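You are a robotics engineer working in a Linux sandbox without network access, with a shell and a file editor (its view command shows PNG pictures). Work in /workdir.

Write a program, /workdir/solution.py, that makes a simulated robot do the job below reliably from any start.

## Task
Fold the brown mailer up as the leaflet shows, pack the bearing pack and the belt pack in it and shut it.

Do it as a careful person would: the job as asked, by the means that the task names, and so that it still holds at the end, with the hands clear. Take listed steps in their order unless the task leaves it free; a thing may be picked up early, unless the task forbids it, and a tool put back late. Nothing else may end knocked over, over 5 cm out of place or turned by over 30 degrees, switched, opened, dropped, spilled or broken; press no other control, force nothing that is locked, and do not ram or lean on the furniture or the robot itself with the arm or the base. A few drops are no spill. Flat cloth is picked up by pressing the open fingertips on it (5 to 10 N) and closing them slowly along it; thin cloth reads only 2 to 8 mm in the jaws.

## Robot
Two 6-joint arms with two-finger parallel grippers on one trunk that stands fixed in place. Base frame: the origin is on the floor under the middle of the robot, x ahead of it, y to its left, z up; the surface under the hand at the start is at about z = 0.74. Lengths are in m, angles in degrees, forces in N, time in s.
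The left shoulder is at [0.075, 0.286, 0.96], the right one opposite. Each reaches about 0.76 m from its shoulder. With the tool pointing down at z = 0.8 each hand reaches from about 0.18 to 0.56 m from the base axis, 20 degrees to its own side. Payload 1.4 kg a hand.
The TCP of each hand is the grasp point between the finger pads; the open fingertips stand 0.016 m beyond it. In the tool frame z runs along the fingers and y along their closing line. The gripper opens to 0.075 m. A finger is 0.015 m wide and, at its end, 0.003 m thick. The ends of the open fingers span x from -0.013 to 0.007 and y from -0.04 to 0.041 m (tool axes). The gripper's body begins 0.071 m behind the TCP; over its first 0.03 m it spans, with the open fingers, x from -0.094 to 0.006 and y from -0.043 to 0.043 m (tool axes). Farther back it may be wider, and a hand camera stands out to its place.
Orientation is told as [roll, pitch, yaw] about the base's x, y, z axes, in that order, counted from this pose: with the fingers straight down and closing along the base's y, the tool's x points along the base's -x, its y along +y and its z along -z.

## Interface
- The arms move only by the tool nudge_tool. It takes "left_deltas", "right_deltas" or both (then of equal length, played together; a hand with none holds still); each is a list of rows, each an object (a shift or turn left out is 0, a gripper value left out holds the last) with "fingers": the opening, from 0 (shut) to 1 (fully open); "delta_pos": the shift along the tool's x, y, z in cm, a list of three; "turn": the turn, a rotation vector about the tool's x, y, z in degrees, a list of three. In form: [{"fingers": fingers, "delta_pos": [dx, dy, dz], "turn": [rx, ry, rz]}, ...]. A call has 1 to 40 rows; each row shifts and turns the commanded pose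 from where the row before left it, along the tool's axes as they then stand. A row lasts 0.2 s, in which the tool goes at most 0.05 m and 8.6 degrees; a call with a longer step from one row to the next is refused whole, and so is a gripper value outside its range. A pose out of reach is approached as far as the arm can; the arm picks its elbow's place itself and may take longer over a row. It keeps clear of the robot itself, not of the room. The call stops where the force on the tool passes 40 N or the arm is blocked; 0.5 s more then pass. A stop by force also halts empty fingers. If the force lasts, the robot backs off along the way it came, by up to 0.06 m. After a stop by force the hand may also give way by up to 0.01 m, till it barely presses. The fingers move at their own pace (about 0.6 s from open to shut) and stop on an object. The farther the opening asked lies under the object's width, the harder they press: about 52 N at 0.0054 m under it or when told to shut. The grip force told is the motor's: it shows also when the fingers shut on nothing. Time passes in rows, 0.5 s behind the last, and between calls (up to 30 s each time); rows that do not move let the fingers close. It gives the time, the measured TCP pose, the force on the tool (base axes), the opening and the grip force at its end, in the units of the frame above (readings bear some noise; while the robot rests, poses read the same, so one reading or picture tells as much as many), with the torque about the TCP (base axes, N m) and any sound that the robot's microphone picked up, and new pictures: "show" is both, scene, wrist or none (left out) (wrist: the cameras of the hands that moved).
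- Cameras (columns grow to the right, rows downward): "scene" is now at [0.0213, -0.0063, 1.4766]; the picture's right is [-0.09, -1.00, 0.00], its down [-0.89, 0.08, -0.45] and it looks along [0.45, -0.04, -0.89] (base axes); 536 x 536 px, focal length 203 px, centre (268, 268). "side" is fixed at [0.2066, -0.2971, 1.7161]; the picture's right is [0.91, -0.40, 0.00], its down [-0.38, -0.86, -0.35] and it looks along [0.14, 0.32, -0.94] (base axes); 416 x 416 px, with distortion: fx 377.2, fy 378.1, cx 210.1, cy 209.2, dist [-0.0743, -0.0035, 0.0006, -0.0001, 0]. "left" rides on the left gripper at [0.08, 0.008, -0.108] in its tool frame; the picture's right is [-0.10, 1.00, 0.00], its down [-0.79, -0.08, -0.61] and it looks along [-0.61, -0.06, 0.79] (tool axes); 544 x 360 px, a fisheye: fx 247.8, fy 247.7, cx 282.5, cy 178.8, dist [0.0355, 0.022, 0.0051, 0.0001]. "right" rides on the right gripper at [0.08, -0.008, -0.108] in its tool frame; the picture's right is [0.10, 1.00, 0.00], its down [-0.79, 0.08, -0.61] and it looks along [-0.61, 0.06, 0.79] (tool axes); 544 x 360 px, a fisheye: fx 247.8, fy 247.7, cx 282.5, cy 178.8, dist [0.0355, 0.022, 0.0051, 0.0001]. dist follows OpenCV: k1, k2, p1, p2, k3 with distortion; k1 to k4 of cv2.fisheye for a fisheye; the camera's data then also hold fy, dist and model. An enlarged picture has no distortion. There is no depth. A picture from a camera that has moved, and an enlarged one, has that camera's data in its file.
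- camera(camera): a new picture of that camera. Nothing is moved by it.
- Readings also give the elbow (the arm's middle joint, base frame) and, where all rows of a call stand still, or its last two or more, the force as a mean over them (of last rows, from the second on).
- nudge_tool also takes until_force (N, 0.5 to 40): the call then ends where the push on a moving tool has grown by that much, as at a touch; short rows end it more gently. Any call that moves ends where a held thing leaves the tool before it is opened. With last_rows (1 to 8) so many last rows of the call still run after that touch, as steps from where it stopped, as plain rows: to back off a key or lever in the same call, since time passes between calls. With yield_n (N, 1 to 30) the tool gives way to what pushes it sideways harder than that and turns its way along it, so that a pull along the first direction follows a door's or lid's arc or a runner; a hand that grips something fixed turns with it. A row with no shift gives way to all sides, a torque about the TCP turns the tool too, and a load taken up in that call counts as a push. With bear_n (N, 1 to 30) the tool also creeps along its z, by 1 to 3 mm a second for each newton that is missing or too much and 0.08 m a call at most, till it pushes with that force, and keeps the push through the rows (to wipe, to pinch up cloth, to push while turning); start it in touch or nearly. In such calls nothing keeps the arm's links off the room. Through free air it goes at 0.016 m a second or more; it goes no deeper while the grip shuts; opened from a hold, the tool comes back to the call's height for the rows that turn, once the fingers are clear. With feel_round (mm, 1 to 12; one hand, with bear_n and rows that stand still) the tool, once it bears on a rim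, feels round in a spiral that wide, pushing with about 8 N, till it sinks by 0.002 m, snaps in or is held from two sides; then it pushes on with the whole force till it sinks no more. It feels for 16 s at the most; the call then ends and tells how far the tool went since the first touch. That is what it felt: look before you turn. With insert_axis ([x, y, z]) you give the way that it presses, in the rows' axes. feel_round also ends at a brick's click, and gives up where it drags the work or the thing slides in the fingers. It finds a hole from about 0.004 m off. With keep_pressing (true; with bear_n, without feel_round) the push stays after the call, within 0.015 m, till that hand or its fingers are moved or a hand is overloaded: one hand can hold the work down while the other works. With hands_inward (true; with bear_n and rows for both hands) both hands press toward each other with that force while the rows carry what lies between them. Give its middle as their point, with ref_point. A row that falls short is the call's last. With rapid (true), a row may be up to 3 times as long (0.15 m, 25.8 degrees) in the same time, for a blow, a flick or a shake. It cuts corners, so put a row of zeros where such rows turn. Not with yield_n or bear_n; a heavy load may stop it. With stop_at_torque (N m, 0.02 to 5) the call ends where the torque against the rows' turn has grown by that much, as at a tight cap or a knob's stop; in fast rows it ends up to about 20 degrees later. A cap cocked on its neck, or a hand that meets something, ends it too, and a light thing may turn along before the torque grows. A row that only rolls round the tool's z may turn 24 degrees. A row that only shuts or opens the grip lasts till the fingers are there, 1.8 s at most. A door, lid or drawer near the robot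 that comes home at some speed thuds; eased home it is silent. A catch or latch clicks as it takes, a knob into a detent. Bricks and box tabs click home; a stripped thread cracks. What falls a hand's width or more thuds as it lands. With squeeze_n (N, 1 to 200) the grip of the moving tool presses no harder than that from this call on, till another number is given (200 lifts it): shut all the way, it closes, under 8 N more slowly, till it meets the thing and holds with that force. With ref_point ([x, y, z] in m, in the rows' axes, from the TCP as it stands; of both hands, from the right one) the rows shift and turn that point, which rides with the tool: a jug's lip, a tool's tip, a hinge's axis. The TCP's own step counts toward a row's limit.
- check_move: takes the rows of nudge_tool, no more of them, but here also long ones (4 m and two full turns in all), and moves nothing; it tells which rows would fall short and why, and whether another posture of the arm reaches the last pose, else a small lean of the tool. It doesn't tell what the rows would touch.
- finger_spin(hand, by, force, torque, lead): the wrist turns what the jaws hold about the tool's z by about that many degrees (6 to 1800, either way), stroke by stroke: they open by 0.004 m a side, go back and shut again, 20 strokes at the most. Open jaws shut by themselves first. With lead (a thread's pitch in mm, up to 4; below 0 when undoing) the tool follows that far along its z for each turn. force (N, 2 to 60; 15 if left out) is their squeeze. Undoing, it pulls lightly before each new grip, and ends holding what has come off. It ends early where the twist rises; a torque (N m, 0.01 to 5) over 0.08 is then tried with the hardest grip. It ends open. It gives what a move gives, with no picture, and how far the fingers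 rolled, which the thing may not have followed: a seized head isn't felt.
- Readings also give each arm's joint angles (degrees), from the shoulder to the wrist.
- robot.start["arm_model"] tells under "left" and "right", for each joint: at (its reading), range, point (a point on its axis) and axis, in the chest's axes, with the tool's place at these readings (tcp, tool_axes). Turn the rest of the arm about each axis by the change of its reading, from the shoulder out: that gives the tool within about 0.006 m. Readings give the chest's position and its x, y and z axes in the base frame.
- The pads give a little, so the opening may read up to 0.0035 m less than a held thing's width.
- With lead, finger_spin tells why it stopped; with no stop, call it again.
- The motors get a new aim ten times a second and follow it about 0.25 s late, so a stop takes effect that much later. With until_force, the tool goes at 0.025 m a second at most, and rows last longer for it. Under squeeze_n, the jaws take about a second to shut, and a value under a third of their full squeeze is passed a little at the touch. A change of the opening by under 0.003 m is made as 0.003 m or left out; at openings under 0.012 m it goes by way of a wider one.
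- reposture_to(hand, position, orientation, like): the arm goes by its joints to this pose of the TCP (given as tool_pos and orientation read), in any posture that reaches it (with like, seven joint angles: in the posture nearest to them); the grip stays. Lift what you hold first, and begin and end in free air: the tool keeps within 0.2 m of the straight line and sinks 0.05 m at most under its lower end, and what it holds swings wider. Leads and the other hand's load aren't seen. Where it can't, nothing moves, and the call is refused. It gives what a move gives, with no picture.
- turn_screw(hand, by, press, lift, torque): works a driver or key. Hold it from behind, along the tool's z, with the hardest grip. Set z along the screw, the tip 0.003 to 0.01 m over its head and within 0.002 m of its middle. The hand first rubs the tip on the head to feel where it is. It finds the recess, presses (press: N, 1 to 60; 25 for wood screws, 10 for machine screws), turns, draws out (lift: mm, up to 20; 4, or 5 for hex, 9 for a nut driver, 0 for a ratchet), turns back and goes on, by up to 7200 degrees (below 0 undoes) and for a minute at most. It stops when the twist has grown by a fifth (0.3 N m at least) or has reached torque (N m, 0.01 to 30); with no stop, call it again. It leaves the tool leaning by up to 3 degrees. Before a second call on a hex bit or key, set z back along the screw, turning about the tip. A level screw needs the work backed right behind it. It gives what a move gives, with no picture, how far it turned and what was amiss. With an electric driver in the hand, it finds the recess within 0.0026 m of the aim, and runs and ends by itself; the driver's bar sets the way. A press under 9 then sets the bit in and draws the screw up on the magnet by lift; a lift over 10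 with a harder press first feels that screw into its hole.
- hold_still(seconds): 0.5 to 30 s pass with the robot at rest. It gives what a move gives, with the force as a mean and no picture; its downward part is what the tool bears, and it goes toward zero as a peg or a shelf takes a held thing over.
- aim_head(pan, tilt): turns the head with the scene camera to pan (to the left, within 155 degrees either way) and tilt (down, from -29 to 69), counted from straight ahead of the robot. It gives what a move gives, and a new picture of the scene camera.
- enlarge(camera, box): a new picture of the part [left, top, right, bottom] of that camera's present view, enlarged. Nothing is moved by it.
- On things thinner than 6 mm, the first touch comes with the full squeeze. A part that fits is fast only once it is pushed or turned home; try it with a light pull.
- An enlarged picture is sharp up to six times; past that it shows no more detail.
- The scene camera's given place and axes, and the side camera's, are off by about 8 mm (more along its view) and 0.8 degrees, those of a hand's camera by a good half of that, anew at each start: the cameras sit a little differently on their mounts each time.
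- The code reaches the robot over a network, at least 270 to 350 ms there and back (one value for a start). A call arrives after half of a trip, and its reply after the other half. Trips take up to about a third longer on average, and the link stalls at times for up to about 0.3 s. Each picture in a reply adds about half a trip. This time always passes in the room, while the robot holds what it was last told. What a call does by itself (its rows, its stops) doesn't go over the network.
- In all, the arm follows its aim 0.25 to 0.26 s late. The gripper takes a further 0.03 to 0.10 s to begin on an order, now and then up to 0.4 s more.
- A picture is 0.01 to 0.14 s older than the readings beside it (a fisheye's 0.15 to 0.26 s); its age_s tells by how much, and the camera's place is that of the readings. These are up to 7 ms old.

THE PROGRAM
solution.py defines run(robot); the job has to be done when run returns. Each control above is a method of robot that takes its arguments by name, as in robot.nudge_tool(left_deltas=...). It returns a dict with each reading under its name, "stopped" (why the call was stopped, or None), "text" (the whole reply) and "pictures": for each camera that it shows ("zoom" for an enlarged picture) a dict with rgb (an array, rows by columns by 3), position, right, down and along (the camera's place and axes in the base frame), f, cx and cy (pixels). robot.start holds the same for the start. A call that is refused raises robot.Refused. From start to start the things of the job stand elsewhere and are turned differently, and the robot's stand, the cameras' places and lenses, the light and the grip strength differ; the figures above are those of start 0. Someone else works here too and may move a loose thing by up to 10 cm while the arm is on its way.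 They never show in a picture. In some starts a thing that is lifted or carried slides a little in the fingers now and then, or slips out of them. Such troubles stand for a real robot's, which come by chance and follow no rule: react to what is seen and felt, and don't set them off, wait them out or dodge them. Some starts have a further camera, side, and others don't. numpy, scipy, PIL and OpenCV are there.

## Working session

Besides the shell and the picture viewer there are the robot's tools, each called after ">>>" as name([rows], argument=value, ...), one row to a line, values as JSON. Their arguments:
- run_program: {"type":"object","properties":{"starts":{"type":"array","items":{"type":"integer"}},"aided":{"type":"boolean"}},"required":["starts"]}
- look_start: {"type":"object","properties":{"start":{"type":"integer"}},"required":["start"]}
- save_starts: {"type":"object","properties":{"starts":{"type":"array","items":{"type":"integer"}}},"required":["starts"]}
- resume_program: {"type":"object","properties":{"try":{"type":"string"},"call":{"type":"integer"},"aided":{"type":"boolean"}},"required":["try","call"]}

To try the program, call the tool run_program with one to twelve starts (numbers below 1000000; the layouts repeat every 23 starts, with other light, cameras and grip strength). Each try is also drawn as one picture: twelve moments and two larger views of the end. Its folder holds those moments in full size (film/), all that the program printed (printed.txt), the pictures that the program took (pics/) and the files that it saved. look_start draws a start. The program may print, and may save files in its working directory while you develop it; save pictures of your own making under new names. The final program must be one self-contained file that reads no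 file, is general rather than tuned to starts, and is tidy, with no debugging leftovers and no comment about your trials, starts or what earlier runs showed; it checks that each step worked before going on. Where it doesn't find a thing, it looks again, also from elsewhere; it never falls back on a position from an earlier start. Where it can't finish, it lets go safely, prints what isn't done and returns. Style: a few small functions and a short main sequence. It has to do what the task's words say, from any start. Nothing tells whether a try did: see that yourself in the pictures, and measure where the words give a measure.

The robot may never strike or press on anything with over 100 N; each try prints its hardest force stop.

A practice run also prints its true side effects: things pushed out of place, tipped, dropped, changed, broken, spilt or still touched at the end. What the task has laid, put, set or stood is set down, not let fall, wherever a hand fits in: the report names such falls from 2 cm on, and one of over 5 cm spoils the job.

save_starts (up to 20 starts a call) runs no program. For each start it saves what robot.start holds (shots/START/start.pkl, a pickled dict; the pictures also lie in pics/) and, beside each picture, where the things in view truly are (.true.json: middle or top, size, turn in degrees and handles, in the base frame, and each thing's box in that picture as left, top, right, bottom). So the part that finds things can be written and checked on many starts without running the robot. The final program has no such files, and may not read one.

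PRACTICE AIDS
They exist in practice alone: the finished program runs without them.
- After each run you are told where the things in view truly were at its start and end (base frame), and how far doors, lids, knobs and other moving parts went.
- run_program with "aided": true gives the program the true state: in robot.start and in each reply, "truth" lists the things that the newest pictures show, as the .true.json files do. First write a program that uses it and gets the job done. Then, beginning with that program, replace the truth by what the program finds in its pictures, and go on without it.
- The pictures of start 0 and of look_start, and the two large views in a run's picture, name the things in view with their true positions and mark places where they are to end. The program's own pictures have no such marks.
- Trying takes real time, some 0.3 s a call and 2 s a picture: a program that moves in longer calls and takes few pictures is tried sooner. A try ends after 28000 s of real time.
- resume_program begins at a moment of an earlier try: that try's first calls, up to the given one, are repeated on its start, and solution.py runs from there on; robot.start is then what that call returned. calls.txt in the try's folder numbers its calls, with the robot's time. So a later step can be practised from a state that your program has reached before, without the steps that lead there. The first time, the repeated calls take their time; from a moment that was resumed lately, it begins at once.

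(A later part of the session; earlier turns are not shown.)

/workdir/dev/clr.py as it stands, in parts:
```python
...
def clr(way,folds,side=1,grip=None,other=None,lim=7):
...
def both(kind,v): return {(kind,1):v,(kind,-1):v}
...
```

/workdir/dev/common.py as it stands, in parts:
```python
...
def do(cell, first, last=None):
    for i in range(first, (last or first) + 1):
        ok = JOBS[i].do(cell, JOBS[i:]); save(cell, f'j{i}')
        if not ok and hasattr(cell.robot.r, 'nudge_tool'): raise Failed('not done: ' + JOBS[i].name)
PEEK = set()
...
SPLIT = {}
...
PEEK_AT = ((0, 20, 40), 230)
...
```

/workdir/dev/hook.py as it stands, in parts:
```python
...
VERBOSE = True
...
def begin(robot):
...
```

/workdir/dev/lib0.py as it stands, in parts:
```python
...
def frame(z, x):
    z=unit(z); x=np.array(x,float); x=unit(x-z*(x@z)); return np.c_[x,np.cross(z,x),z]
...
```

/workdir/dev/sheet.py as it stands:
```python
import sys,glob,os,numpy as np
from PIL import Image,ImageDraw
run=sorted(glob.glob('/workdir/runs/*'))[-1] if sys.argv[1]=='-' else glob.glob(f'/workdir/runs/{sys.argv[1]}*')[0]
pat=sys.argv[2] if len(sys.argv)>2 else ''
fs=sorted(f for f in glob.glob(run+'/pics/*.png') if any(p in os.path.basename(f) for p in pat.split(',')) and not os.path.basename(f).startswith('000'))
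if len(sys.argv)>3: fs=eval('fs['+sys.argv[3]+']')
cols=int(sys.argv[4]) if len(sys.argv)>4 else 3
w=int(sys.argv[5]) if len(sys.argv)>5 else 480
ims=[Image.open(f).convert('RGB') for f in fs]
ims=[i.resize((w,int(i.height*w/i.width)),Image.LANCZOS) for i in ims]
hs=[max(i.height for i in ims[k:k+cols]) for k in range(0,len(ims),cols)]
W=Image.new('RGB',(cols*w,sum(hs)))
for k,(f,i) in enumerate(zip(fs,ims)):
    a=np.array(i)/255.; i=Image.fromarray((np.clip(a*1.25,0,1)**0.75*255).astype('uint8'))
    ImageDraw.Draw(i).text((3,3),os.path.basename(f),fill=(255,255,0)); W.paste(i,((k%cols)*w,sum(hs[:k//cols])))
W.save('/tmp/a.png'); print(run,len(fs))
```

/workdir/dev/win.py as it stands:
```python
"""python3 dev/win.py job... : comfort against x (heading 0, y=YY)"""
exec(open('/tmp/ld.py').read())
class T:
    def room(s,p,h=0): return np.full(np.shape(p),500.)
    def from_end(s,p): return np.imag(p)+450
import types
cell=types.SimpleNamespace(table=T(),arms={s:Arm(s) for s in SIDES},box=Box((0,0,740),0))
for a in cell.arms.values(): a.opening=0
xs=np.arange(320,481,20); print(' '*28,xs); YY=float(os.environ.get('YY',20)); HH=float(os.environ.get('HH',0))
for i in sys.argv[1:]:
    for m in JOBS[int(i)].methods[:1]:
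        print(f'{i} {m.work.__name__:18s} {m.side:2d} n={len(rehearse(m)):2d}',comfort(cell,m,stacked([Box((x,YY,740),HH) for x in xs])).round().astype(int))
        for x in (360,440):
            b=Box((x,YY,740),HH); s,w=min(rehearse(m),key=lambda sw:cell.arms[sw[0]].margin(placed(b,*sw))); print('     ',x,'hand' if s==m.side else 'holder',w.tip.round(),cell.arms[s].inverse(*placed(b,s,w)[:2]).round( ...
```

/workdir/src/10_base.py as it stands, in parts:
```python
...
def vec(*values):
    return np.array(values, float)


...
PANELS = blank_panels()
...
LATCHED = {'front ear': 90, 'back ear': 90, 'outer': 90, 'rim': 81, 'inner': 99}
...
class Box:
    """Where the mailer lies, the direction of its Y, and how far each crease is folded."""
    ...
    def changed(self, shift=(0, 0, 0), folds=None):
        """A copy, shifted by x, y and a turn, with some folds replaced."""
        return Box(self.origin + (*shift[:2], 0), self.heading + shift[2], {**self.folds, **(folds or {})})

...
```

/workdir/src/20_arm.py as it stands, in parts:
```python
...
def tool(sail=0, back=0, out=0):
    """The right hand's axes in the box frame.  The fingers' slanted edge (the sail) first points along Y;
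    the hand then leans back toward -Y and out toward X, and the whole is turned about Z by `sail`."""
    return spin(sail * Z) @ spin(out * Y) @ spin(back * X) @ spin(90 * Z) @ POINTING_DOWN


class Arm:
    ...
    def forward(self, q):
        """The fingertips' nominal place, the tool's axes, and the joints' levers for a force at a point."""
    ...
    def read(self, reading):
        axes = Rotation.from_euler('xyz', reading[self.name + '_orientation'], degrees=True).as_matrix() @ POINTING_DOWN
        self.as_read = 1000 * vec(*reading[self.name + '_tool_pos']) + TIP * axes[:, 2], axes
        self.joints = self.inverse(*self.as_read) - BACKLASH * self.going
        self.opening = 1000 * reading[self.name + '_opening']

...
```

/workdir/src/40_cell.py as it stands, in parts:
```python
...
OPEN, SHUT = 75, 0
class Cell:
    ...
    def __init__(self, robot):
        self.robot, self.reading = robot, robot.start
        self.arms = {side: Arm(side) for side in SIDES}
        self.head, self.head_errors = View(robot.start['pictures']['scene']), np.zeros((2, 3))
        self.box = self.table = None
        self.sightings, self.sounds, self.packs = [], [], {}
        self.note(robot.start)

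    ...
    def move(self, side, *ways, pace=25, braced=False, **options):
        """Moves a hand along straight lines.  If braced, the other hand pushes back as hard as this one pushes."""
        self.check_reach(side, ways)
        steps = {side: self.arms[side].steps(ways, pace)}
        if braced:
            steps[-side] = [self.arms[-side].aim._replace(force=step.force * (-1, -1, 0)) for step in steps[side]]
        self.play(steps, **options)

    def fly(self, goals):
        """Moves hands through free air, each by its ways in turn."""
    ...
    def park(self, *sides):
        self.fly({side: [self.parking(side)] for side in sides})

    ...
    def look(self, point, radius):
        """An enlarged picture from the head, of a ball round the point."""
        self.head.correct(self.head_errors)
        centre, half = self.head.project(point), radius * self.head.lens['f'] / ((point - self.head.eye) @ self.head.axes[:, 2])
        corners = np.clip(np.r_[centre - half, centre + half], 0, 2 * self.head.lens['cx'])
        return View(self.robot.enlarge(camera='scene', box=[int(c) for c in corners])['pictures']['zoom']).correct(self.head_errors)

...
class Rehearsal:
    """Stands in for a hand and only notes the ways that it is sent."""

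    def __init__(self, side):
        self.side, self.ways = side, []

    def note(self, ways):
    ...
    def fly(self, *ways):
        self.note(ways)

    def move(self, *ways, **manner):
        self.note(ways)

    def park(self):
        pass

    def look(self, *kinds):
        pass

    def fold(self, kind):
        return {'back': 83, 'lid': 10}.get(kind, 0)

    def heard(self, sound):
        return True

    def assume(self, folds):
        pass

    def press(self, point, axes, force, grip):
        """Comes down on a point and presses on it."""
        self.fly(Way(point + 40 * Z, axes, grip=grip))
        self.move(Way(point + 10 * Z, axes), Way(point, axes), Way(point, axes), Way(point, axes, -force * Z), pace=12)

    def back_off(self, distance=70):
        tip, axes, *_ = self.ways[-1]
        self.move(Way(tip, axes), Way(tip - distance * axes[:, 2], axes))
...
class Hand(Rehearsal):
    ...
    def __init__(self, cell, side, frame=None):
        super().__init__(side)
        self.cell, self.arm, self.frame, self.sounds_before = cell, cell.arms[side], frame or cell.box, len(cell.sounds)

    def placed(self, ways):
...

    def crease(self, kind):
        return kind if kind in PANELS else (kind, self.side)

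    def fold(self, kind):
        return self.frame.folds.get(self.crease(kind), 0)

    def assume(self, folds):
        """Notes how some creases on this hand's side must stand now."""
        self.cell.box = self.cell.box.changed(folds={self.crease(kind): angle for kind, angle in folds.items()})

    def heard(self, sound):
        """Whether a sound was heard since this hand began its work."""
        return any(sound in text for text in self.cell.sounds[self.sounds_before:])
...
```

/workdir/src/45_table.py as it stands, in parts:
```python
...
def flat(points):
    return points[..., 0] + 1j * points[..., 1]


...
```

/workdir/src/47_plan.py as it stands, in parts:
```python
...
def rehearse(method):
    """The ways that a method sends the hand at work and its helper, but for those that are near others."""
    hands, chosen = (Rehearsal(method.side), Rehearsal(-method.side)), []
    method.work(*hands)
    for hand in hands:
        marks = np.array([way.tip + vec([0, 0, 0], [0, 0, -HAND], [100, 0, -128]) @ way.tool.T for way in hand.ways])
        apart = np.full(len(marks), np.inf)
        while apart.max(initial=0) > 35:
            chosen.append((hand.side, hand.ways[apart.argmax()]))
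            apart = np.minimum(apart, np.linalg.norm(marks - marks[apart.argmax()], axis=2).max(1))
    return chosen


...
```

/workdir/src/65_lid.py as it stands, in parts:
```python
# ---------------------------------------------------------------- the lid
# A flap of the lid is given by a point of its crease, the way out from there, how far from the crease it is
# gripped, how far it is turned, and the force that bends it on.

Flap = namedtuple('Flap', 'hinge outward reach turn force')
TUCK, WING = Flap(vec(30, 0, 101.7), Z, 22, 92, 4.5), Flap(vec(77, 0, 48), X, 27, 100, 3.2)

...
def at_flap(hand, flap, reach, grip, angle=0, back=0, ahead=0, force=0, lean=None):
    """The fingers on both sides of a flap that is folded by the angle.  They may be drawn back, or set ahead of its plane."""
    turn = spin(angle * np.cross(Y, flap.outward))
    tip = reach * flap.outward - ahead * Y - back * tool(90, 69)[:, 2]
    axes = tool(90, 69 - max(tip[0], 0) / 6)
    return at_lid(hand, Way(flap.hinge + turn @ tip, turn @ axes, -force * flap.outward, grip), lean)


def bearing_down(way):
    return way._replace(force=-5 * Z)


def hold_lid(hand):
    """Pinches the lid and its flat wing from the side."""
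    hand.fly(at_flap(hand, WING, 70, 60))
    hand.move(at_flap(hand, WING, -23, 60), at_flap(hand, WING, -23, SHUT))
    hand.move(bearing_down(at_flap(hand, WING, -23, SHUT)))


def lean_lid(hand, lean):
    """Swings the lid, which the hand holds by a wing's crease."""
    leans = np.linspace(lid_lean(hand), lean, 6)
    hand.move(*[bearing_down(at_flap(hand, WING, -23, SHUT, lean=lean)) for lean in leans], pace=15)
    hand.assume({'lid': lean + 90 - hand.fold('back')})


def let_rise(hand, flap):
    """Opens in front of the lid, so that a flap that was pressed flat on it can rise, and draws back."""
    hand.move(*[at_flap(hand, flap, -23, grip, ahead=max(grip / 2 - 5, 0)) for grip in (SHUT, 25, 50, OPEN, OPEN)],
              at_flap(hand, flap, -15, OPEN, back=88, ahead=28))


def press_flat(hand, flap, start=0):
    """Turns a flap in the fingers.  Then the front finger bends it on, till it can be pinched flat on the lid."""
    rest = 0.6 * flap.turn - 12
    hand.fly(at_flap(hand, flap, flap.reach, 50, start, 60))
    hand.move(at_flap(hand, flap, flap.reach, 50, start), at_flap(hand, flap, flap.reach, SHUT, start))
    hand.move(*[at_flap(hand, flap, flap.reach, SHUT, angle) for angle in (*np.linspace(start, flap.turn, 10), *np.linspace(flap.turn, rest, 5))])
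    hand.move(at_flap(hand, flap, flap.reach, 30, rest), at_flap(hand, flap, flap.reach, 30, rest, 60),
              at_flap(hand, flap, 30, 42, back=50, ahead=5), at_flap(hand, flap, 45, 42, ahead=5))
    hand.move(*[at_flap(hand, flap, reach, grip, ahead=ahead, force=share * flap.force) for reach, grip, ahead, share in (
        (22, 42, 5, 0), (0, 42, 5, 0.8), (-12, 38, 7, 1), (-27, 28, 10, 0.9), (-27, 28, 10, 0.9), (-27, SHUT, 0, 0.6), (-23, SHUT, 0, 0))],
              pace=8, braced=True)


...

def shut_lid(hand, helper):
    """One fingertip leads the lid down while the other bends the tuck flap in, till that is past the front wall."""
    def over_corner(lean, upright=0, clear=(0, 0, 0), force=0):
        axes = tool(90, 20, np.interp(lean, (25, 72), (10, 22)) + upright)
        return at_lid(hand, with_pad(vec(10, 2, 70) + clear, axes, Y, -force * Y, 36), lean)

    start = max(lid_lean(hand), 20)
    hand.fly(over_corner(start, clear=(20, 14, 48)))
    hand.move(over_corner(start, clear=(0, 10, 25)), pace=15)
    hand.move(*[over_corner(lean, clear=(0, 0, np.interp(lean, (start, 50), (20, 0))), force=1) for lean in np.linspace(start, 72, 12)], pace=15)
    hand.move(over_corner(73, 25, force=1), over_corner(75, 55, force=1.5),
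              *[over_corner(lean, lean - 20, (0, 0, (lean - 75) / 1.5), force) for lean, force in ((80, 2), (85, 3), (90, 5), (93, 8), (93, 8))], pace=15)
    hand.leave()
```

```bash
cd /workdir; python3 - <<'E'
s=open('src/40_cell.py').read()
s=s.replace('''    def __init__(self, side):
        self.side, self.ways = side, []
''','''    def __init__(self, side, frame):
        self.side, self.frame, self.ways = side, frame, []
''')
s=s.replace('''    def fold(self, kind):
        return {'back': 83, 'lid': 10}.get(kind, 0)

    def heard(self, sound):
        return True

    def assume(self, folds):
        pass
''','''    def heard(self, sound):
        return True

    def crease(self, kind):
        return kind if kind in PANELS else (kind, self.side)

    def fold(self, kind):
        return self.frame.folds.get(self.crease(kind), 0)

    def assume(self, folds):
        """Notes how some creases on this hand's side must stand now."""
        self.frame.folds.update({self.crease(kind): angle for kind, angle in folds.items()})
''')
s=s.replace('''        super().__init__(side)
        self.cell, self.arm, self.frame, self.sounds_before = cell, cell.arms[side], frame or cell.box, len(cell.sounds)
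''','''        super().__init__(side, frame or cell.box)
        self.cell, self.arm, self.sounds_before = cell, cell.arms[side], len(cell.sounds)
''')
s=s.replace('''    def crease(self, kind):
        return kind if kind in PANELS else (kind, self.side)

    def fold(self, kind):
        return self.frame.folds.get(self.crease(kind), 0)

    def assume(self, folds):
        """Notes how some creases on this hand's side must stand now."""
        self.cell.box = self.cell.box.changed(folds={self.crease(kind): angle for kind, angle in folds.items()})

    def heard(self, sound):
        """Whether''','''    def assume(self, folds):
        super().assume(folds)
        self.cell.box.folds.update({self.crease(kind): angle for kind, angle in folds.items()})

    def heard(self, sound):
        """Whether''')
open('src/40_cell.py','w').write(s)
s=open('src/47_plan.py').read()
s=s.replace('''    hands, chosen = (Rehearsal(method.side), Rehearsal(-method.side)), []
''','''    frame = Box((0, 0, 0), 90, {'back': 85, 'lid': 6})
    hands, chosen = (Rehearsal(method.side, frame), Rehearsal(-method.side, frame)), []
''')
open('src/47_plan.py','w').write(s)
E
grep -n "Rehearsal(" src/*.py; cat /tmp/ld.py; python3 dev/win.py 13 14 15
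```

```text
src/47_plan.py:25:    hands, chosen = (Rehearsal(method.side, frame), Rehearsal(-method.side, frame)), []
import os,pickle,time,glob,json,sys; os.chdir('/tmp')
for f in sorted(glob.glob('/workdir/src/*.py')): exec(compile(open(f).read(),f,'exec'))
np.set_printoptions(precision=1,suppress=True,linewidth=200)
def loadviews(f):
    out=[]
    for lens,eye,axes,r,b,l in pickle.load(open(f,'rb')):
        v=View.__new__(View); v.lens,v.eye,v.axes=lens,eye,axes; v.red,v.blue,v.light=(x.astype('float32') for x in (r,b,l)); out.append(v)
    return out
                             [320 340 360 380 400 420 440 460 480]
13 fold_tuck           1 n=12 [-9 -5 -2  2  5  8  2 -2 -6]
      360 hand [ 30.  57. 163.] [ 28.  35. 149. -90.  49. -84.]
      440 hand [ 86.  88. 201.] [ 11.  59.  34.  79.  30. -67.]
14 fold_wings          1 n=26 [-18 -11  -4   1   6  11  16  20  17]
      360 holder [54. 17. 85.] [ 18.  42. 158. -92.  37. -75.]
      440 holder [54. 17. 85.] [ 13.  42. 140. -72.  33. -77.]
15 shut_lid            1 n= 8 [-2  5 11 16 20 20 17 12  7]
      360 hand [ 10. -20.  69.] [ 65.  26. 136. -28. 120. -48.]
      440 hand [ 34.  -4. 122.] [ 35.  44.  67.  59.  73. -53.]
```

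```bash
cd /workdir; python3 - <<'E'
s=open('src/65_lid.py').read()
s=s.replace('''the way out from there, how far from the crease it is
# gripped, how far it is turned, and the force that bends it on.''','''the way out from there, the hand's lean, how far from
# the crease it is gripped, how far it is turned, and the force that bends it on.''')
s=s.replace("'hinge outward reach turn force'","'hinge outward lean reach turn force'")
s=s.replace("Flap(vec(30, 0, 101.7), Z, 22, 92, 4.5), Flap(vec(77, 0, 48), X, 27, 100, 3.2)","Flap(vec(42, 0, 101.7), Z, 78, 22, 92, 4.5), Flap(vec(77, 0, 48), X, 69, 27, 100, 3.2)")
s=s.replace("tool(90, 69)[:, 2]","tool(90, flap.lean)[:, 2]").replace("tool(90, 69 - max","tool(90, flap.lean - max")
open('src/65_lid.py','w').write(s)
E
python3 dev/win.py 13; cat > /tmp/s2.py <<'E'
exec(open('/workdir/dev/clr.py').read())
F={'front':90,'back':87,'lid':3}
for k,v in LATCHED.items(): F.update(both(k,v))
fr=Box((0,0,0),90,F); h=Rehearsal(1,fr); o=Rehearsal(-1,fr)
hold_lid(o); lean_lid(o,-12); ow=o.ways[-1]
press_flat(h,TUCK); let_rise(h,TUCK)
tk=[0,0,0]+list(np.linspace(0,92,10))+list(np.linspace(92,43,5))+[43]*5+[48,90,115,150,150,168,168,168,140,110,95,95,95]
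for w,t in zip(h.ways,tk): print(w.tip.round(),w.grip,round(t),clr(w,{**fr.folds,'tuck':t},other=ow))
E
python3 /tmp/s2.py
```

```text
                             [320 340 360 380 400 420 440 460 480]
13 fold_tuck           1 n=12 [-10  -6  -2   2   5   9   9   2  -1]
      360 hand [ 42.  57. 163.] [ 21.  37. 146. -90.  33. -83.]
      440 hand [101.  86. 192.] [  8.  53.  52.  67.  21. -69.]
[101.  84. 193.] 50 0 
[ 42.  81. 180.] 50 0 
[ 42.  81. 180.] 0 0 tip-tuck -1, finger-tuck -1
[ 42.  81. 180.] 0 0 tip-tuck -1, finger-tuck -1
[ 42.  77. 181.] 0 10 tip-tuck -1, finger-tuck -1
[ 42.  73. 181.] 0 20 tip-tuck -1, finger-tuck -1
[ 42.  70. 180.] 0 31 tip-tuck -1, finger-tuck -1
[ 42.  66. 178.] 0 41 tip-tuck -1, finger-tuck -1
[ 42.  63. 176.] 0 51 tip-tuck -1, finger-tuck -1
[ 42.  60. 173.] 0 61 tip-tuck -1, finger-tuck -1
[ 42.  58. 170.] 0 72 tip-tuck -1, finger-tuck -1
[ 42.  56. 167.] 0 82 tip-tuck -1, finger-tuck -1
[ 42.  55. 163.] 0 92 tip-tuck -1, finger-tuck -1
[ 42.  55. 163.] 0 92 tip-tuck -1, finger-tuck -1
[ 42.  56. 167.] 0 80 tip-tuck -1, finger-tuck -1
[ 42.  59. 171.] 0 68 tip-tuck -1, finger-tuck -1
[ 42.  62. 175.] 0 55 tip-tuck -1, finger-tuck -1
[ 42.  65. 178.] 0 43 tip-tuck -1, finger-tuck -1
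[ 42.  65. 178.] 30 43 
[101.  59. 188.] 30 43 
[ 91.  80. 199.] 42 43 
[ 42.  81. 204.] 42 43 tip-tuck 5, finger-tuck 7
[ 42.  76. 181.] 42 43 tip-tuck -1, finger-tuck -1
[ 42.  72. 160.] 42 48 tip-tuck 2, finger-tuck -1
[ 42.  67. 149.] 38 90 tip-tuck -1, finger-tuck -1
[ 42.  61. 135.] 28 115 tip-lid 3, finger-lid 3, tip-tuck -0, finger-tuck -1, finger-wingR 3, sail-wingR 3
[ 42.  61. 135.] 28 150 tip-lid 3, finger-lid 3, tip-tuck 3, finger-tuck 2, finger-wingR 3, sail-wingR 3
[ 42.  71. 132.] 0 150 tip-lid -1, finger-lid -1, tip-tuck -0, finger-tuck -1, finger-wingR -1, sail-wingR -1
[ 42.  72. 136.] 0 168 tip-lid -1, finger-lid -1, tip-tuck -1, finger-tuck -1, finger-wingR -1, sail-wingR -1
[ 42.  72. 136.] 0 168 tip-lid -1, finger-lid -1, tip-tuck -1, finger-tuck -1, finger-wingR -1, sail-wingR -1
[ 42.  65. 138.] 25 168 tip-lid 4, finger-lid 4, tip-tuck 4, finger-tuck 3, finger-wingR 4, sail-wingR 4
[ 42.  52. 141.] 50 140 tip-lid 4, finger-lid 4, tip-tuck 5, finger-tuck 3, finger-wingR 4, sail-wingR 4
[ 42.  40. 143.] 75 110 tip-lid 4, finger-lid 4, tip-tuck 5, finger-tuck 3, finger-wingR 4, sail-wingR 4
[ 42.  40. 143.] 75 95 tip-lid 4, finger-lid 4, tip-tuck 5, finger-tuck 3, finger-wingR 4, sail-wingR 4
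[128.  50. 168.] 75 95 
```

```bash
cd /workdir; python3 - <<'E'
s=open('src/65_lid.py').read()
a=s.index('def press_flat'); b=s.index('def shut_lid')
s=s[:a]+'''def turn_flap(hand, flap, start=0):
    """Turns a flap in the fingers, and lets go of it where it will rest."""
    rest = 0.6 * flap.turn - 12
    hand.fly(at_flap(hand, flap, flap.reach, 50, start, 55))
    hand.move(at_flap(hand, flap, flap.reach, 50, start), at_flap(hand, flap, flap.reach, SHUT, start))
    hand.move(*[at_flap(hand, flap, flap.reach, SHUT, angle) for angle in (*np.linspace(start, flap.turn, 10), *np.linspace(flap.turn, rest, 5))])
    hand.move(at_flap(hand, flap, flap.reach, 30, rest), at_flap(hand, flap, flap.reach, 30, rest, 60))


def press_flat(hand, flap):
    """With the fingers astride the lid, the front one bends a half folded flap on, till it can be pinched flat."""
    hand.move(at_flap(hand, flap, 52, 42, back=50, ahead=5), at_flap(hand, flap, 52, 42, ahead=5))
    hand.move(*[at_flap(hand, flap, reach, grip, ahead=ahead, force=share * flap.force) for reach, grip, ahead, share in (
        (24, 42, 5, 0), (2, 42, 5, 0.8), (-12, 38, 7, 1), (-27, 28, 10, 0.9), (-27, 28, 10, 0.9), (-27, SHUT, 0, 0.6), (-23, SHUT, 0, 0))],
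              pace=8, braced=True)


def fold_tuck(hand, holder):
    """The lid is held leaning back at first, which spares the wrist of the hand that turns the flap."""
    hold_lid(holder)
    hand.look()
    lean_lid(holder, -12)
    turn_flap(hand, TUCK, hand.fold('tuck'))
    lean_lid(holder, 3)
    press_flat(hand, TUCK)
    let_rise(hand, TUCK)
    hand.park()
    let_rise(holder, WING)
    holder.park()


def fold_wings(hand, holder):
    """Each hand in turn holds the lid while the other folds a wing.  The last one also bends the lid forward."""
    hold_lid(holder)
    hand.look()
    for worker, other in ((hand, holder), (holder, hand)):
        turn_flap(worker, WING)
        press_flat(worker, WING)
        worker.move(bearing_down(at_flap(worker, WING, -23, SHUT)))
        let_rise(other, WING)
    hand.park()
    lean_lid(holder, 58)
    lean_lid(holder, 22)
    let_rise(holder, WING)
    holder.park()


'''+s[b:]
open('src/65_lid.py','w').write(s)
E
python3 dev/win.py 13 14
cat > dev/x.py <<'E'
def run(robot):
    global VERBOSE, PEEK_AT; VERBOSE = True; PEEK_AT = ((0, 20, 90), 190)
    cell = begin(robot)
    SPLIT['press_flat'] = 2; SPLIT['turn_flap'] = 10; PEEK.add('lean_lid'); PEEK.add('let_rise')
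    do(cell, 13, 13)
E
python3 dev/mk.py dev/x.py 070 pre13; cat dev/l.sh
```

```text
                             [320 340 360 380 400 420 440 460 480]
13 fold_tuck           1 n=14 [-10  -6  -2   2   5   9  10   3  -1]
      360 hand [ 42.  57. 163.] [ 21.  37. 146. -90.  33. -83.]
      440 hand [ 96.  86. 191.] [  8.  52.  55.  64.  21. -67.]
14 fold_wings          1 n=27 [-18 -11  -4   1   6  11  16  20  15]
      360 holder [54. 17. 85.] [ 18.  42. 158. -92.  37. -75.]
      440 holder [54. 17. 85.] [ 13.  42. 140. -72.  33. -77.]
resume 070_start0 call 324
dry run: worst margin 13 ('right', array([ 42.,  52., 163.])) lowest body [46, 'left', array([-54.,  62., 106.])]
#!/bin/bash
# log of the newest run, and a sheet of its zoom pictures
d=$(ls -d /workdir/runs/* | tail -1); cat $d/log.txt | cut -c1-230; python3 /workdir/dev/sheet.py - "${1:-zoom}" "${2:-:}" "${3:-3}" "${4:-480}"
```

>>> resume_program(try="070_start0", call=324, aided=true)

```text
start 0: the program ran to its end; ended at 898 s after 41 calls; force stops 0; side effects: none; picture: runs/073_start0/film.png
truly, at the start (base frame, m): brown mailer middle [0.391, -0.078, 0.741], turned -73.0 degrees; bearing pack middle [0.341, 0.198, 0.748], turned -30.0 degrees; brown mailer inside top [0.395, -0.077, 0.743], turned -73.0 degrees; belt pack middle [0.318, -0.303, 0.748], turned -83.0 degrees; brown mailer right front ear middle [0.347, -0.205, 0.741], turned to -0.0 degrees (shut 90.0, open 0.0); brown mailer left front ear middle [0.283, 0.001, 0.741], turned to -0.0 degrees (shut 90.0, open 0.0); brown mailer left inner wall middle [0.337, 0.095, 0.741], turned to 0.0 degrees (shut 90.0, open 0.0); brown mailer left wall top middle [0.347, 0.065, 0.741], turned to 0.0 degrees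 (shut 90.0, open 0.0); brown mailer right outer wall middle [0.426, -0.19, 0.741], turned to -0.0 degrees (shut 90.0, open 0.0); brown mailer right wall top middle [0.436, -0.221, 0.741], turned to 0.0 degrees (shut 90.0, open 0.0); brown mailer left outer wall middle [0.356, 0.034, 0.741], turned to -0.0 degrees (shut 90.0, open 0.0); brown mailer front wall middle [0.314, -0.102, 0.741], turned to 0.0 degrees (shut 90.0, open 0.0); brown mailer right inner wall middle [0.445, -0.252, 0.741], turned to 0.0 degrees (shut 90.0, open 0.0); brown mailer left back ear middle [0.436, 0.049, 0.741], turned to 0.0 degrees (shut 90.0, open 0.0); brown mailer right back ear middle [0.5, -0.157, 0.741], turned to 0.0 degrees (shut 90.0, open 0.0); brown mailer back wall middle [0.469, -0.054, 0.741], turned to -0.0 degrees (shut 90.0, open 0.0)
truly, at the end (base frame, m): brown mailer middle [0.426, 0.073, 0.741], turned -90.0 degrees; bearing pack middle [0.427, 0.102, 0.751], turned -3.0 degrees; brown mailer inside top [0.43, 0.073, 0.743], turned -90.0 degrees; belt pack middle [0.425, 0.042, 0.751], turned -3.0 degrees; brown mailer left wall top middle [0.427, 0.158, 0.8], turned to 81.0 degrees (shut 90.0, open 0.0); silicone sock middle [0.323, 0.498, 0.75], turned -90.0 degrees; brown mailer left lid wing middle [0.477, 0.171, 0.851], turned to -0.8 degrees (shut 90.0, open 0.0); brown mailer left outer wall middle [0.427, 0.162, 0.771], turned to 89.6 degrees (shut 90.0, open 0.0); brown mailer left inner wall middle [0.426, 0.155, 0.772], turned to 98.2 degrees (shut 90.0, open 0.0); brown mailer front wall middle [0.374, 0.073, 0.77], turned to 90.5 degrees (shut 90.0, open 0.0); brown mailer tuck flap middle [0.449, 0.073, 0.899], turned to 91.9 degrees (shut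 90.0, open 0.0); brown mailer lid middle [0.476, 0.073, 0.85], turned to 2.2 degrees (shut 90.0, open 0.0); brown mailer right wall top middle [0.425, -0.012, 0.8], turned to 80.8 degrees (shut 90.0, open 0.0); brown mailer right lid wing middle [0.475, -0.025, 0.851], turned to 0.9 degrees (shut 90.0, open 0.0); brown mailer back wall middle [0.478, 0.073, 0.771], turned to 90.0 degrees (shut 90.0, open 0.0); brown mailer right outer wall middle [0.425, -0.015, 0.771], turned to 89.6 degrees (shut 90.0, open 0.0)
truly, parts that move: brown mailer right front ear turns from 90 (shut) to 0 (open) degrees: -0 at the start, -0 to 89.5 on the way, 89.5 at the end; brown mailer left front ear turns from 90 (shut) to 0 (open) degrees: -0 at the start, -0 to -0 on the way, -0 at the end; brown mailer left inner wall turns from 90 (shut) to 0 (open) degrees: 0 at the start, 0 to 98.4 on the way, 98.2 at the end; brown mailer left wall top turns from 90 (shut) to 0 (open) degrees: 0 at the start, 0 to 81 on the way, 81 at the end; brown mailer right outer wall turns from 90 (shut) to 0 (open) degrees: -0 at the start, -0 to 89.6 on the way, 89.6 at the end; brown mailer right wall top turns from 90 (shut) to 0 (open) degrees: 0 at the start, 0 to 80.8 on the way, 80.8 at the end; brown mailer left outer wall turns from 90 (shut) to 0 (open) degrees: -0 at the start, -0 to 89.6 on the way, 89.6 at the end; brown mailer front wall turns from 90 (shut) to 0 (open) degrees: 0 at the start, 0 to 91.3 on the way, 90.5 at the end
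```

```bash
cd /workdir; dev/l.sh zoom : 5 300
```

```text
  goal [437.8  67.6 740.3] -0 3
325 812s r aim [ 50. -60.  94.] err [ 1.4 -4.2 -4.2] F [ 4. -5.  0.] o 48.4 
326 815s r aim [ 38. -52.  34.] err [ 7.4 -2.7 -2.9] F [ 4. -6.  4.] o 2.4 g 52
327 817s r aim [ 38. -52.  34.] err [ 5.4 -3.2 -2.3] F [ 4. -4.  3.] o 2.4 g 52
328 820s r aim [ 8.  3. 34.] err [ 1.2 -4.2 -1.1] F [ 4. -9.  3.] o 2.4 g 52
329 823s r aim [ 50. -60.  94.] err [-2.8 -3.8  0.5] F [-1. -1. -4.] o 36.4 
  [331] TRUE [0.431, 0.08, 0.741] 0.0 tilt 0 back=90 front=91 lid=2 innerL=98 outerL=90 outerR=90 rimL=81 rimR=81
  seen [432.5  74.  740.3] -0.2 
-- fold the tuck flap fold_tuck 1 13
== checkpoint pre13 call 331 t 826
332 832s l aim [-147.   50.  107.] err [ 0.  -3.2 -2.9] F [ 4. -9.  1.] o 60.4 
333 835s l aim [-54.  50. 107.] err [-0.5 -4.5 -6. ] F [-4.  9.  0.] o 2.0 g 52
334 836s l aim [-54.  50. 107.] err [-2.4 -3.8 -8.5] F [-3.  4.  4.] o 2.0 g 52
  [335] TRUE [0.427, 0.075, 0.742] 0.0 tilt 0 back=90 lid=1 innerR=98
  seen [428.4  69.3 740.3] 0.0 
336 841s l aim [-58.  66. 106.] err [-2.4  0.5 -9.4] F [ 4. -8.  5.] o 2.0 g 52
  [337] TRUE [0.427, 0.075, 0.75] 0.0 tilt 9 back=90 lid=-2
338 846s r aim [ 96.  78. 192.] err [ 1.  -3.9 -4.5] F [  0. -10.  -1.] o 50.4 
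339 849s r aim [ 42.  75. 181.] err [  6.1   1.1 -11.7] F [5. 1. 1.] o 2.0 g 52
  [340] TRUE [0.424, 0.076, 0.748] -1.0 tilt 7 back=90 lid=-5
341 855s r aim [ 42.  49. 163.] err [ 9.  12.5 -1.8] F [-0.  5.  4.] o 2.0 g 52
  [342] TRUE [0.421, 0.074, 0.748] -2.0 tilt 7 back=90 tuck=90
343 858s r aim [ 42.  59. 178.] err [ 8.5  8.3 -7.3] F [ 0.  0. -6.] o 2.0 g 52
  [344] TRUE [0.422, 0.074, 0.748] -1.0 tilt 7 back=90 tuck=43
345 861s r aim [101.  53. 188.] err [-0.6 -0.5 -2.6] F [-2.  7. -2.] o 30.0 
  [346] TRUE [0.423, 0.073, 0.748] -1.0 tilt 7 back=90
347 865s l aim [-59.  54. 107.] err [-1.2 -6.3 -8.4] F [-1.  7.  4.] o 2.0 g 52
  [348] TRUE [0.423, 0.073, 0.742] 0.0 tilt 0 back=90 lid=1
349 869s r aim [ 42.  36. 213.] err [-1.6 -1.5  0. ] F [1. 1. 4.] o 42.0 
  [350] TRUE back=90
351 872s r aim [ 42.  40. 163.] err [-1.  -4.4 -4. ] F [0. 0. 6.] o 42.0 
351 872s l aim [-59.  54. 107.] err [-0.3 -5.5 -6.5] F [-0.  4.  0.] o 2.0 g 52
  [352] TRUE back=90 tuck=107
353 875s r aim [ 42.  36. 133.] err [-0.8 -0.8  0.8] F [-0.  2.  7.] o 28.4 
353 875s l aim [-59.  54. 107.] err [-0.2 -4.9 -6.6] F [-0.  3.  0.] o 2.0 g 52
  [354] TRUE [0.424, 0.073, 0.742] 0.0 tilt 0 back=90 tuck=143 frontER=90
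355 878s r aim [ 42.  46. 134.] err [ 1.2 -4.2 -0.2] F [ 3. -7.  6.] o 14.8 g 51
355 878s l aim [-59.  54. 107.] err [ 0.4 -5.  -6.5] F [-3.  3.  0.] o 2.4 g 52
  [356] TRUE [0.423, 0.073, 0.744] 0.0 tilt 2 back=90 lid=5 tuck=158
357 880s r aim [ 42.  46. 138.] err [ 0.2 -4.5 -2.2] F [-1. -2. -4.] o 14.8 g 51
357 880s l aim [-59.  54. 107.] err [ 0.1 -4.8 -6.4] F [-0.  1. -0.] o 2.4 g 52
  [358] TRUE [0.426, 0.072, 0.742] 0.0 tilt 0 back=90 lid=3
359 884s r aim [128.  16. 162.] err [ 0.  -3.8 -6.1] F [-1. -2. -5.] o 75.2 
  [360] TRUE [0.426, 0.073, 0.742] 0.0 tilt 0 back=90 lid=2 tuck=92
362 892s l aim [-149.   25.  137.] err [ 0.5 -1.4 -3.3] F [ 0. -1. -4.] o 75.2 
  [363] TRUE [0.426, 0.073, 0.741] 0.0 tilt 0 back=90
  [365] TRUE back=90
  seen [427.5  66.8 740.3] -1.1 tuck=77
== checkpoint j13 call 365 t 898
/workdir/runs/073_start0 17
```

View /tmp/a.png

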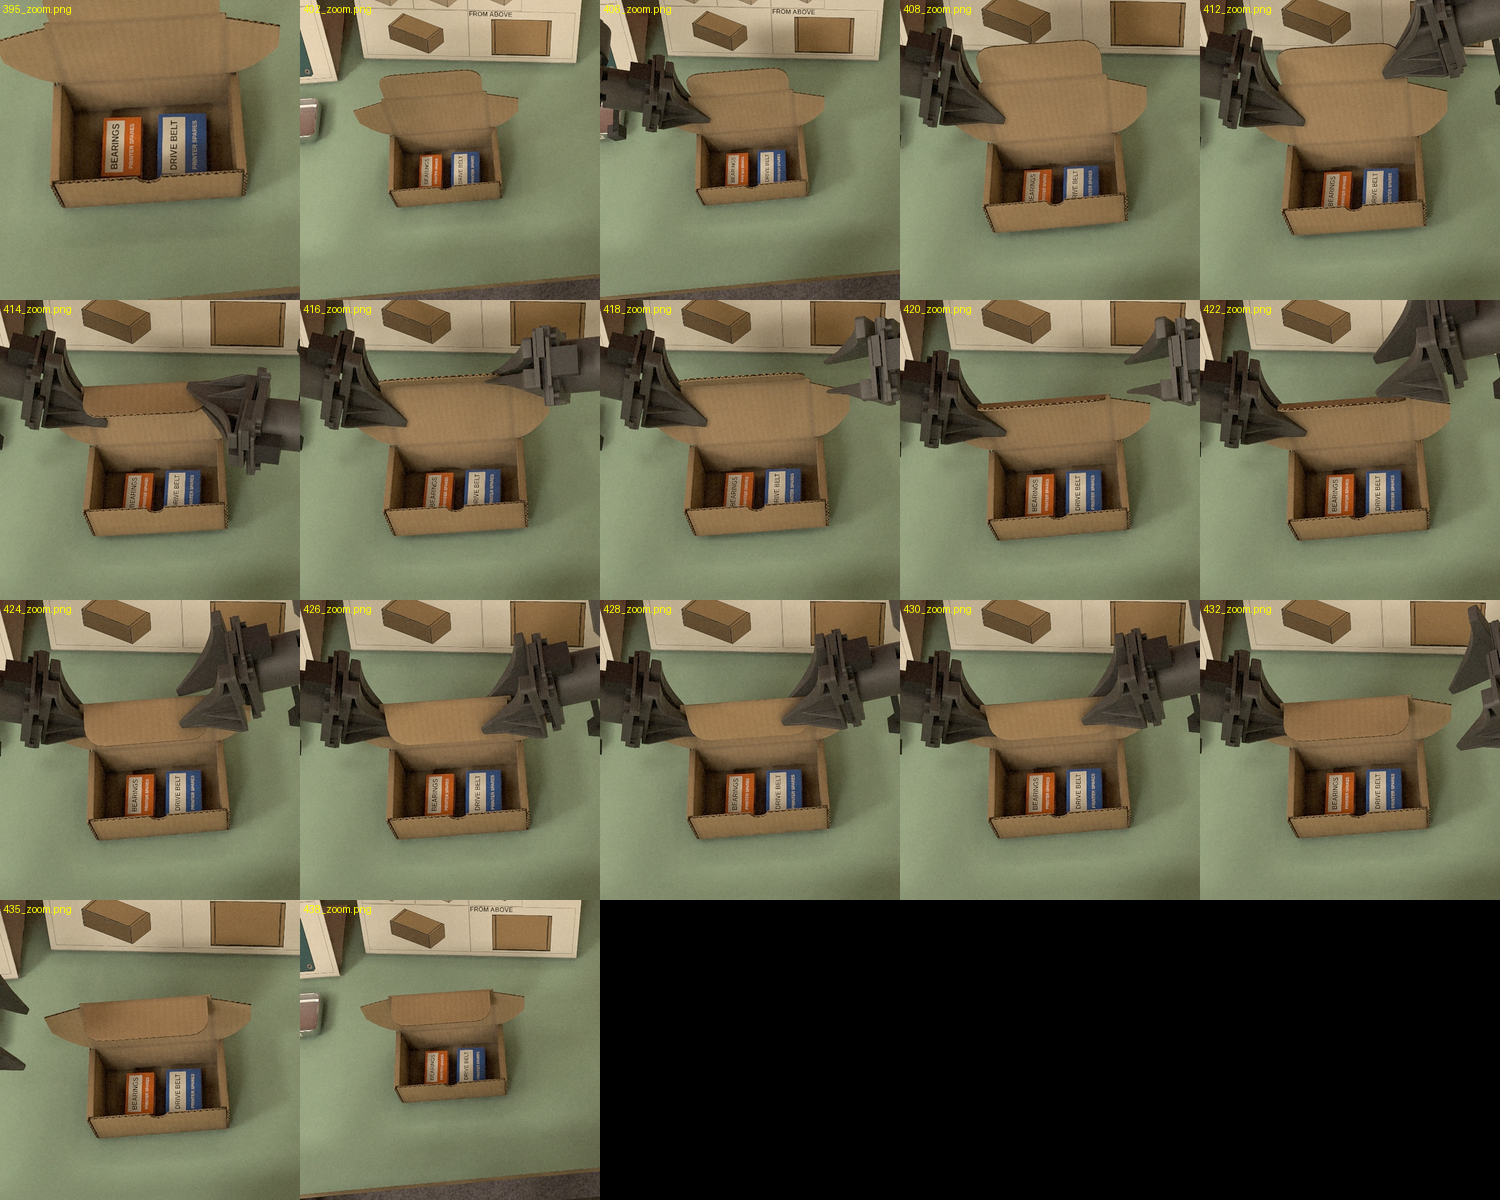

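```bash
cd /workdir; cat > dev/x.py <<'E'
def run(robot):
    global VERBOSE, PEEK_AT; VERBOSE = True; PEEK_AT = ((0, 20, 90), 190)
    cell = begin(robot)
    SPLIT['press_flat'] = 3; SPLIT['turn_flap'] = 10; PEEK.add('lean_lid'); PEEK.add('let_rise')
    do(cell, 14, 14)
E
python3 dev/mk.py dev/x.py 073 j13
```

```text
resume 073_start0 call 365
dry run: worst margin 12 ('left', array([-144.,   -4.,  123.])) lowest body [30, 'left', array([-54.,   4.,  92.])]
```

>>> resume_program(try="073_start0", call=365, aided=true)

```text
start 0: the program ran to its end; ended at 1024 s after 53 calls; force stops 0; side effects: none; picture: runs/074_start0/film.png
truly, at the start (base frame, m): brown mailer middle [0.391, -0.078, 0.741], turned -73.0 degrees; bearing pack middle [0.341, 0.198, 0.748], turned -30.0 degrees; brown mailer inside top [0.395, -0.077, 0.743], turned -73.0 degrees; belt pack middle [0.318, -0.303, 0.748], turned -83.0 degrees; brown mailer right front ear middle [0.347, -0.205, 0.741], turned to -0.0 degrees (shut 90.0, open 0.0); brown mailer left front ear middle [0.283, 0.001, 0.741], turned to -0.0 degrees (shut 90.0, open 0.0); brown mailer left inner wall middle [0.337, 0.095, 0.741], turned to 0.0 degrees (shut 90.0, open 0.0); brown mailer left wall top middle [0.347, 0.065, 0.741], turned to 0.0 degrees (shut 90.0, open 0.0); brown mailer right outer wall middle [0.426, -0.19, 0.741], turned to -0.0 degrees (shut 90.0, open 0.0); brown mailer right wall top middle [0.436, -0.221, 0.741], turned to 0.0 degrees (shut 90.0, open 0.0); brown mailer left outer wall middle [0.356, 0.034, 0.741], turned to -0.0 degrees (shut 90.0, open 0.0); brown mailer front wall middle [0.314, -0.102, 0.741], turned to 0.0 degrees (shut 90.0, open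 0.0); brown mailer right inner wall middle [0.445, -0.252, 0.741], turned to 0.0 degrees (shut 90.0, open 0.0); brown mailer left back ear middle [0.436, 0.049, 0.741], turned to 0.0 degrees (shut 90.0, open 0.0); brown mailer right back ear middle [0.5, -0.157, 0.741], turned to 0.0 degrees (shut 90.0, open 0.0); brown mailer back wall middle [0.469, -0.054, 0.741], turned to -0.0 degrees (shut 90.0, open 0.0)
truly, at the end (base frame, m): brown mailer middle [0.424, 0.067, 0.741], turned -91.0 degrees; bearing pack middle [0.424, 0.096, 0.751], turned -4.0 degrees; brown mailer inside top [0.428, 0.067, 0.743], turned -91.0 degrees; belt pack middle [0.419, 0.036, 0.751], turned -4.0 degrees; brown mailer left lid wing middle [0.437, 0.139, 0.838], turned to 103.5 degrees (shut 90.0, open 0.0); brown mailer left wall top middle [0.425, 0.152, 0.8], turned to 81.2 degrees (shut 90.0, open 0.0); silicone sock middle [0.323, 0.498, 0.75], turned -90.0 degrees; brown mailer left outer wall middle [0.425, 0.155, 0.771], turned to 89.6 degrees (shut 90.0, open 0.0); brown mailer left inner wall middle [0.425, 0.148, 0.772], turned to 98.0 degrees (shut 90.0, open 0.0); brown mailer tuck flap middle [0.41, 0.067, 0.884], turned to 85.2 degrees (shut 90.0, open 0.0); brown mailer front wall middle [0.371, 0.068, 0.77], turned to 90.3 degrees (shut 90.0, open 0.0); brown mailer lid middle [0.455, 0.066, 0.846], turned to 24.0 degrees (shut 90.0, open 0.0); brown mailer right wall top middle [0.422, -0.018, 0.8], turned to 80.9 degrees (shut 90.0, open 0.0); brown mailer right lid wing middle [0.435, -0.005, 0.838], turned to 103.3 degrees (shut 90.0, open 0.0); brown mailer right outer wall middle [0.422, -0.022, 0.771], turned to 89.6 degrees (shut 90.0, open 0.0); brown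 mailer back wall middle [0.476, 0.066, 0.771], turned to 90.1 degrees (shut 90.0, open 0.0)
truly, parts that move: brown mailer right front ear turns from 90 (shut) to 0 (open) degrees: -0 at the start, -0 to 89.5 on the way, 89.5 at the end; brown mailer left front ear turns from 90 (shut) to 0 (open) degrees: -0 at the start, -0 to -0 on the way, -0 at the end; brown mailer left inner wall turns from 90 (shut) to 0 (open) degrees: 0 at the start, 0 to 98.4 on the way, 98 at the end; brown mailer left wall top turns from 90 (shut) to 0 (open) degrees: 0 at the start, 0 to 81.2 on the way, 81.2 at the end; brown mailer right outer wall turns from 90 (shut) to 0 (open) degrees: -0 at the start, -0 to 89.6 on the way, 89.6 at the end; brown mailer right wall top turns from 90 (shut) to 0 (open) degrees: 0 at the start, 0 to 80.9 on the way, 80.9 at the end; brown mailer left outer wall turns from 90 (shut) to 0 (open) degrees: -0 at the start, -0 to 89.6 on the way, 89.6 at the end; brown mailer front wall turns from 90 (shut) to 0 (open) degrees: 0 at the start, 0 to 91.3 on the way, 90.3 at the end
```

```bash
cd /workdir; dev/l.sh zoom : 6 250
```

```text
-- fold the wings fold_wings 1 12
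== checkpoint pre14 call 365 t 0
366 903s l aim [-147.   49.  107.] err [ 1.1 -3.1 -5.1] F [ 3. -3.  0.] o 60.0 
367 905s l aim [-54.  49. 107.] err [-0.9 -5.5 -4.1] F [-3.  9.  0.] o 2.0 g 52
368 907s l aim [-54.  49. 107.] err [-2.5 -4.7 -6.5] F [-3.  6.  3.] o 2.0 g 52
  [369] TRUE [0.421, 0.072, 0.742] -1.0 tilt 0 back=90 front=90 lid=2 tuck=92 innerL=98 innerR=98 outerL=90 outerR=90 rimL=81 rimR=81
  seen [422.6  66.2 740.3] -0.9 
370 912s r aim [155.  48. 127.] err [-2.3  0.2 -2.1] F [ 2. -6.  0.] o 50.0 
371 916s r aim [104.  49. 107.] err [0.4 0.6 0.4] F [ 1. -2.  3.] o 2.0 g 52
  [372] TRUE [0.421, 0.072, 0.741] -1.0 tilt 0 back=90 frontER=90
373 924s r aim [ 72.  22. 106.] err [-4.  -6.5  4. ] F [16. -9.  4.] o 2.4 g 52
  [374] TRUE [0.417, 0.085, 0.744] -6.0 tilt 2 back=90 lid=4 wingL=6 wingR=89
375 929s r aim [ 95.  29. 107.] err [0.2 1.2 0.7] F [-1. -1. -5.] o 2.0 g 52
  [376] TRUE [0.422, 0.075, 0.741] -1.0 tilt 0 back=90 lid=2 wingL=-2 wingR=47
377 932s r aim [133. -13. 127.] err [-1.9 -2.8 -0.1] F [-4.  2. -2.] o 30.0 
  [378] TRUE back=90
379 936s r aim [129.  44. 107.] err [ 1.6 -0.5 -0.3] F [1. 2. 4.] o 42.0 
  [380] TRUE back=90
381 941s r aim [ 65.  42. 107.] err [-9.2 -7.3  3.1] F [ 3. -1.  5.] o 38.0 
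381 941s l aim [-55.  54. 107.] err [ 4.7 -5.6 -3. ] F [-3.  2. -0.] o 2.0 g 52
  [382] TRUE [0.42, 0.066, 0.743] -1.0 tilt 1 back=90 lid=2 wingR=131
383 944s r aim [ 50.  49. 107.] err [-0.9 -4.4  3.3] F [  4. -10.   2.] o 6.0 g 52
383 944s l aim [-55.  54. 107.] err [ 1.7 -6.7 -3.1] F [-3.  2. -3.] o 2.0 g 52
  [384] TRUE [0.418, 0.069, 0.743] -1.0 tilt 1 back=90 tuck=88 wingR=172
385 946s r aim [ 54.  49. 107.] err [-3.1 -3.6  2.3] F [-1. -8.  1.] o 6.0 g 52
385 946s l aim [-55.  54. 107.] err [ 0.4 -6.3 -3.3] F [-0.  0. -3.] o 2.0 g 52
  [386] TRUE back=90
387 948s r aim [ 54.  49. 107.] err [-2.3 -4.  -1.3] F [-1. -4.  7.] o 6.0 g 52
388 952s l aim [-145.   25.  137.] err [ 0.7 -2.4 -2.3] F [ 1.  0. -5.] o 75.2 
  [389] TRUE [0.417, 0.069, 0.742] -2.0 tilt 0 back=90 wingL=2
390 954s l aim [-156.   54.  127.] err [ 4.6 -2.5 -6.5] F [ 4. -8. -0.] o 50.0 
391 956s l aim [-105.   55.  107.] err [ 1.5 -4.9 -4.5] F [ 0. -3.  4.] o 2.0 g 52
  [392] TRUE [0.417, 0.07, 0.742] -3.0 tilt 1 back=90 lid=3 tuck=86
393 965s l aim [-73.  28. 106.] err [ 8.7 -5.7 -4.6] F [-11. -10.   4.] o 2.4 g 52
  [394] TRUE [0.422, 0.056, 0.743] 0.0 tilt 2 back=90 lid=4 tuck=86 wingL=92
395 970s l aim [-96.  34. 106.] err [ 3.  -5.5 -5.6] F [ 2. -4.  2.] o 2.0 g 52
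  [396] TRUE [0.421, 0.063, 0.741] -2.0 tilt 0 back=90 lid=2 wingL=48
397 974s l aim [-133.   -8.  126.] err [ 2.1 -4.3 -2.8] F [ 2.  4. -2.] o 30.0 
  [398] TRUE [0.421, 0.063, 0.742] -2.0 tilt 0 back=90
399 980s l aim [-130.   50.  107.] err [-0.8 -1.7 -2.2] F [-2.  0.  3.] o 42.0 
  [400] TRUE [0.421, 0.064, 0.742] -2.0 tilt 0 back=90
401 984s l aim [-66.  47. 107.] err [ 7.2 -9.4 -1. ] F [-5.  7. -3.] o 38.0 
401 984s r aim [ 54.  49. 107.] err [-0.5 -3.4 -0.1] F [ 4. -5. -0.] o 5.6 g 51
  [402] TRUE [0.42, 0.065, 0.742] -2.0 tilt 0 back=90 wingL=119
403 987s l aim [-51.  54. 107.] err [ 6.9 -9.4 -2.1] F [  1. -10.   1.] o 5.6 g 52
403 987s r aim [ 54.  49. 107.] err [ 0.  -5.5 -0.2] F [ 3. -3.  1.] o 5.6 g 52
  [404] TRUE [0.417, 0.064, 0.742] -1.0 tilt 0 back=90 wingL=172
405 989s l aim [-55.  54. 107.] err [ 7.5 -8.1 -1.5] F [ 6. -9.  1.] o 5.6 g 52
405 989s r aim [ 54.  49. 107.] err [ 0.4 -4.7 -0.3] F [ 2. -3.  3.] o 5.6 g 52
  [406] TRUE [0.418, 0.065, 0.742] -1.0 tilt 0 back=90
407 991s l aim [-55.  54. 107.] err [  7.1 -10.   -4.4] F [ 3. -4.  7.] o 5.6 g 52
408 994s r aim [144.  20. 138.] err [ 0.6 -0.6 -4.3] F [-1. -3. -4.] o 75.2 
  [409] TRUE [0.419, 0.065, 0.742] 0.0 tilt 0 back=90 wingR=104
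411 1007s l aim [-55.  16.  85.] err [ 3.1 -9.9 -5.6] F [-0.  1.  9.] o 5.6 g 52
  [412] TRUE [0.419, 0.069, 0.744] 1.0 tilt 1 back=91 lid=56
413 1013s l aim [-55.  39. 104.] err [ 1.3 -6.4 -4. ] F [ 2. -6.  6.] o 5.6 g 52
  [414] TRUE [0.42, 0.069, 0.744] 1.0 tilt 3 back=90 lid=25
415 1018s l aim [-145.    1.  123.] err [-0.8 -0.5 -1.6] F [ 1.  1. -4.] o 74.8 
  [416] TRUE [0.424, 0.067, 0.741] -1.0 tilt 0 back=90 wingL=104
  [418] TRUE back=90
  seen [425.2  60.8 740.3] -1.3 lid=23 tuck=67 wingR=105 wingL=107
== checkpoint j14 call 418 t 1023
/workdir/runs/074_start0 24
```

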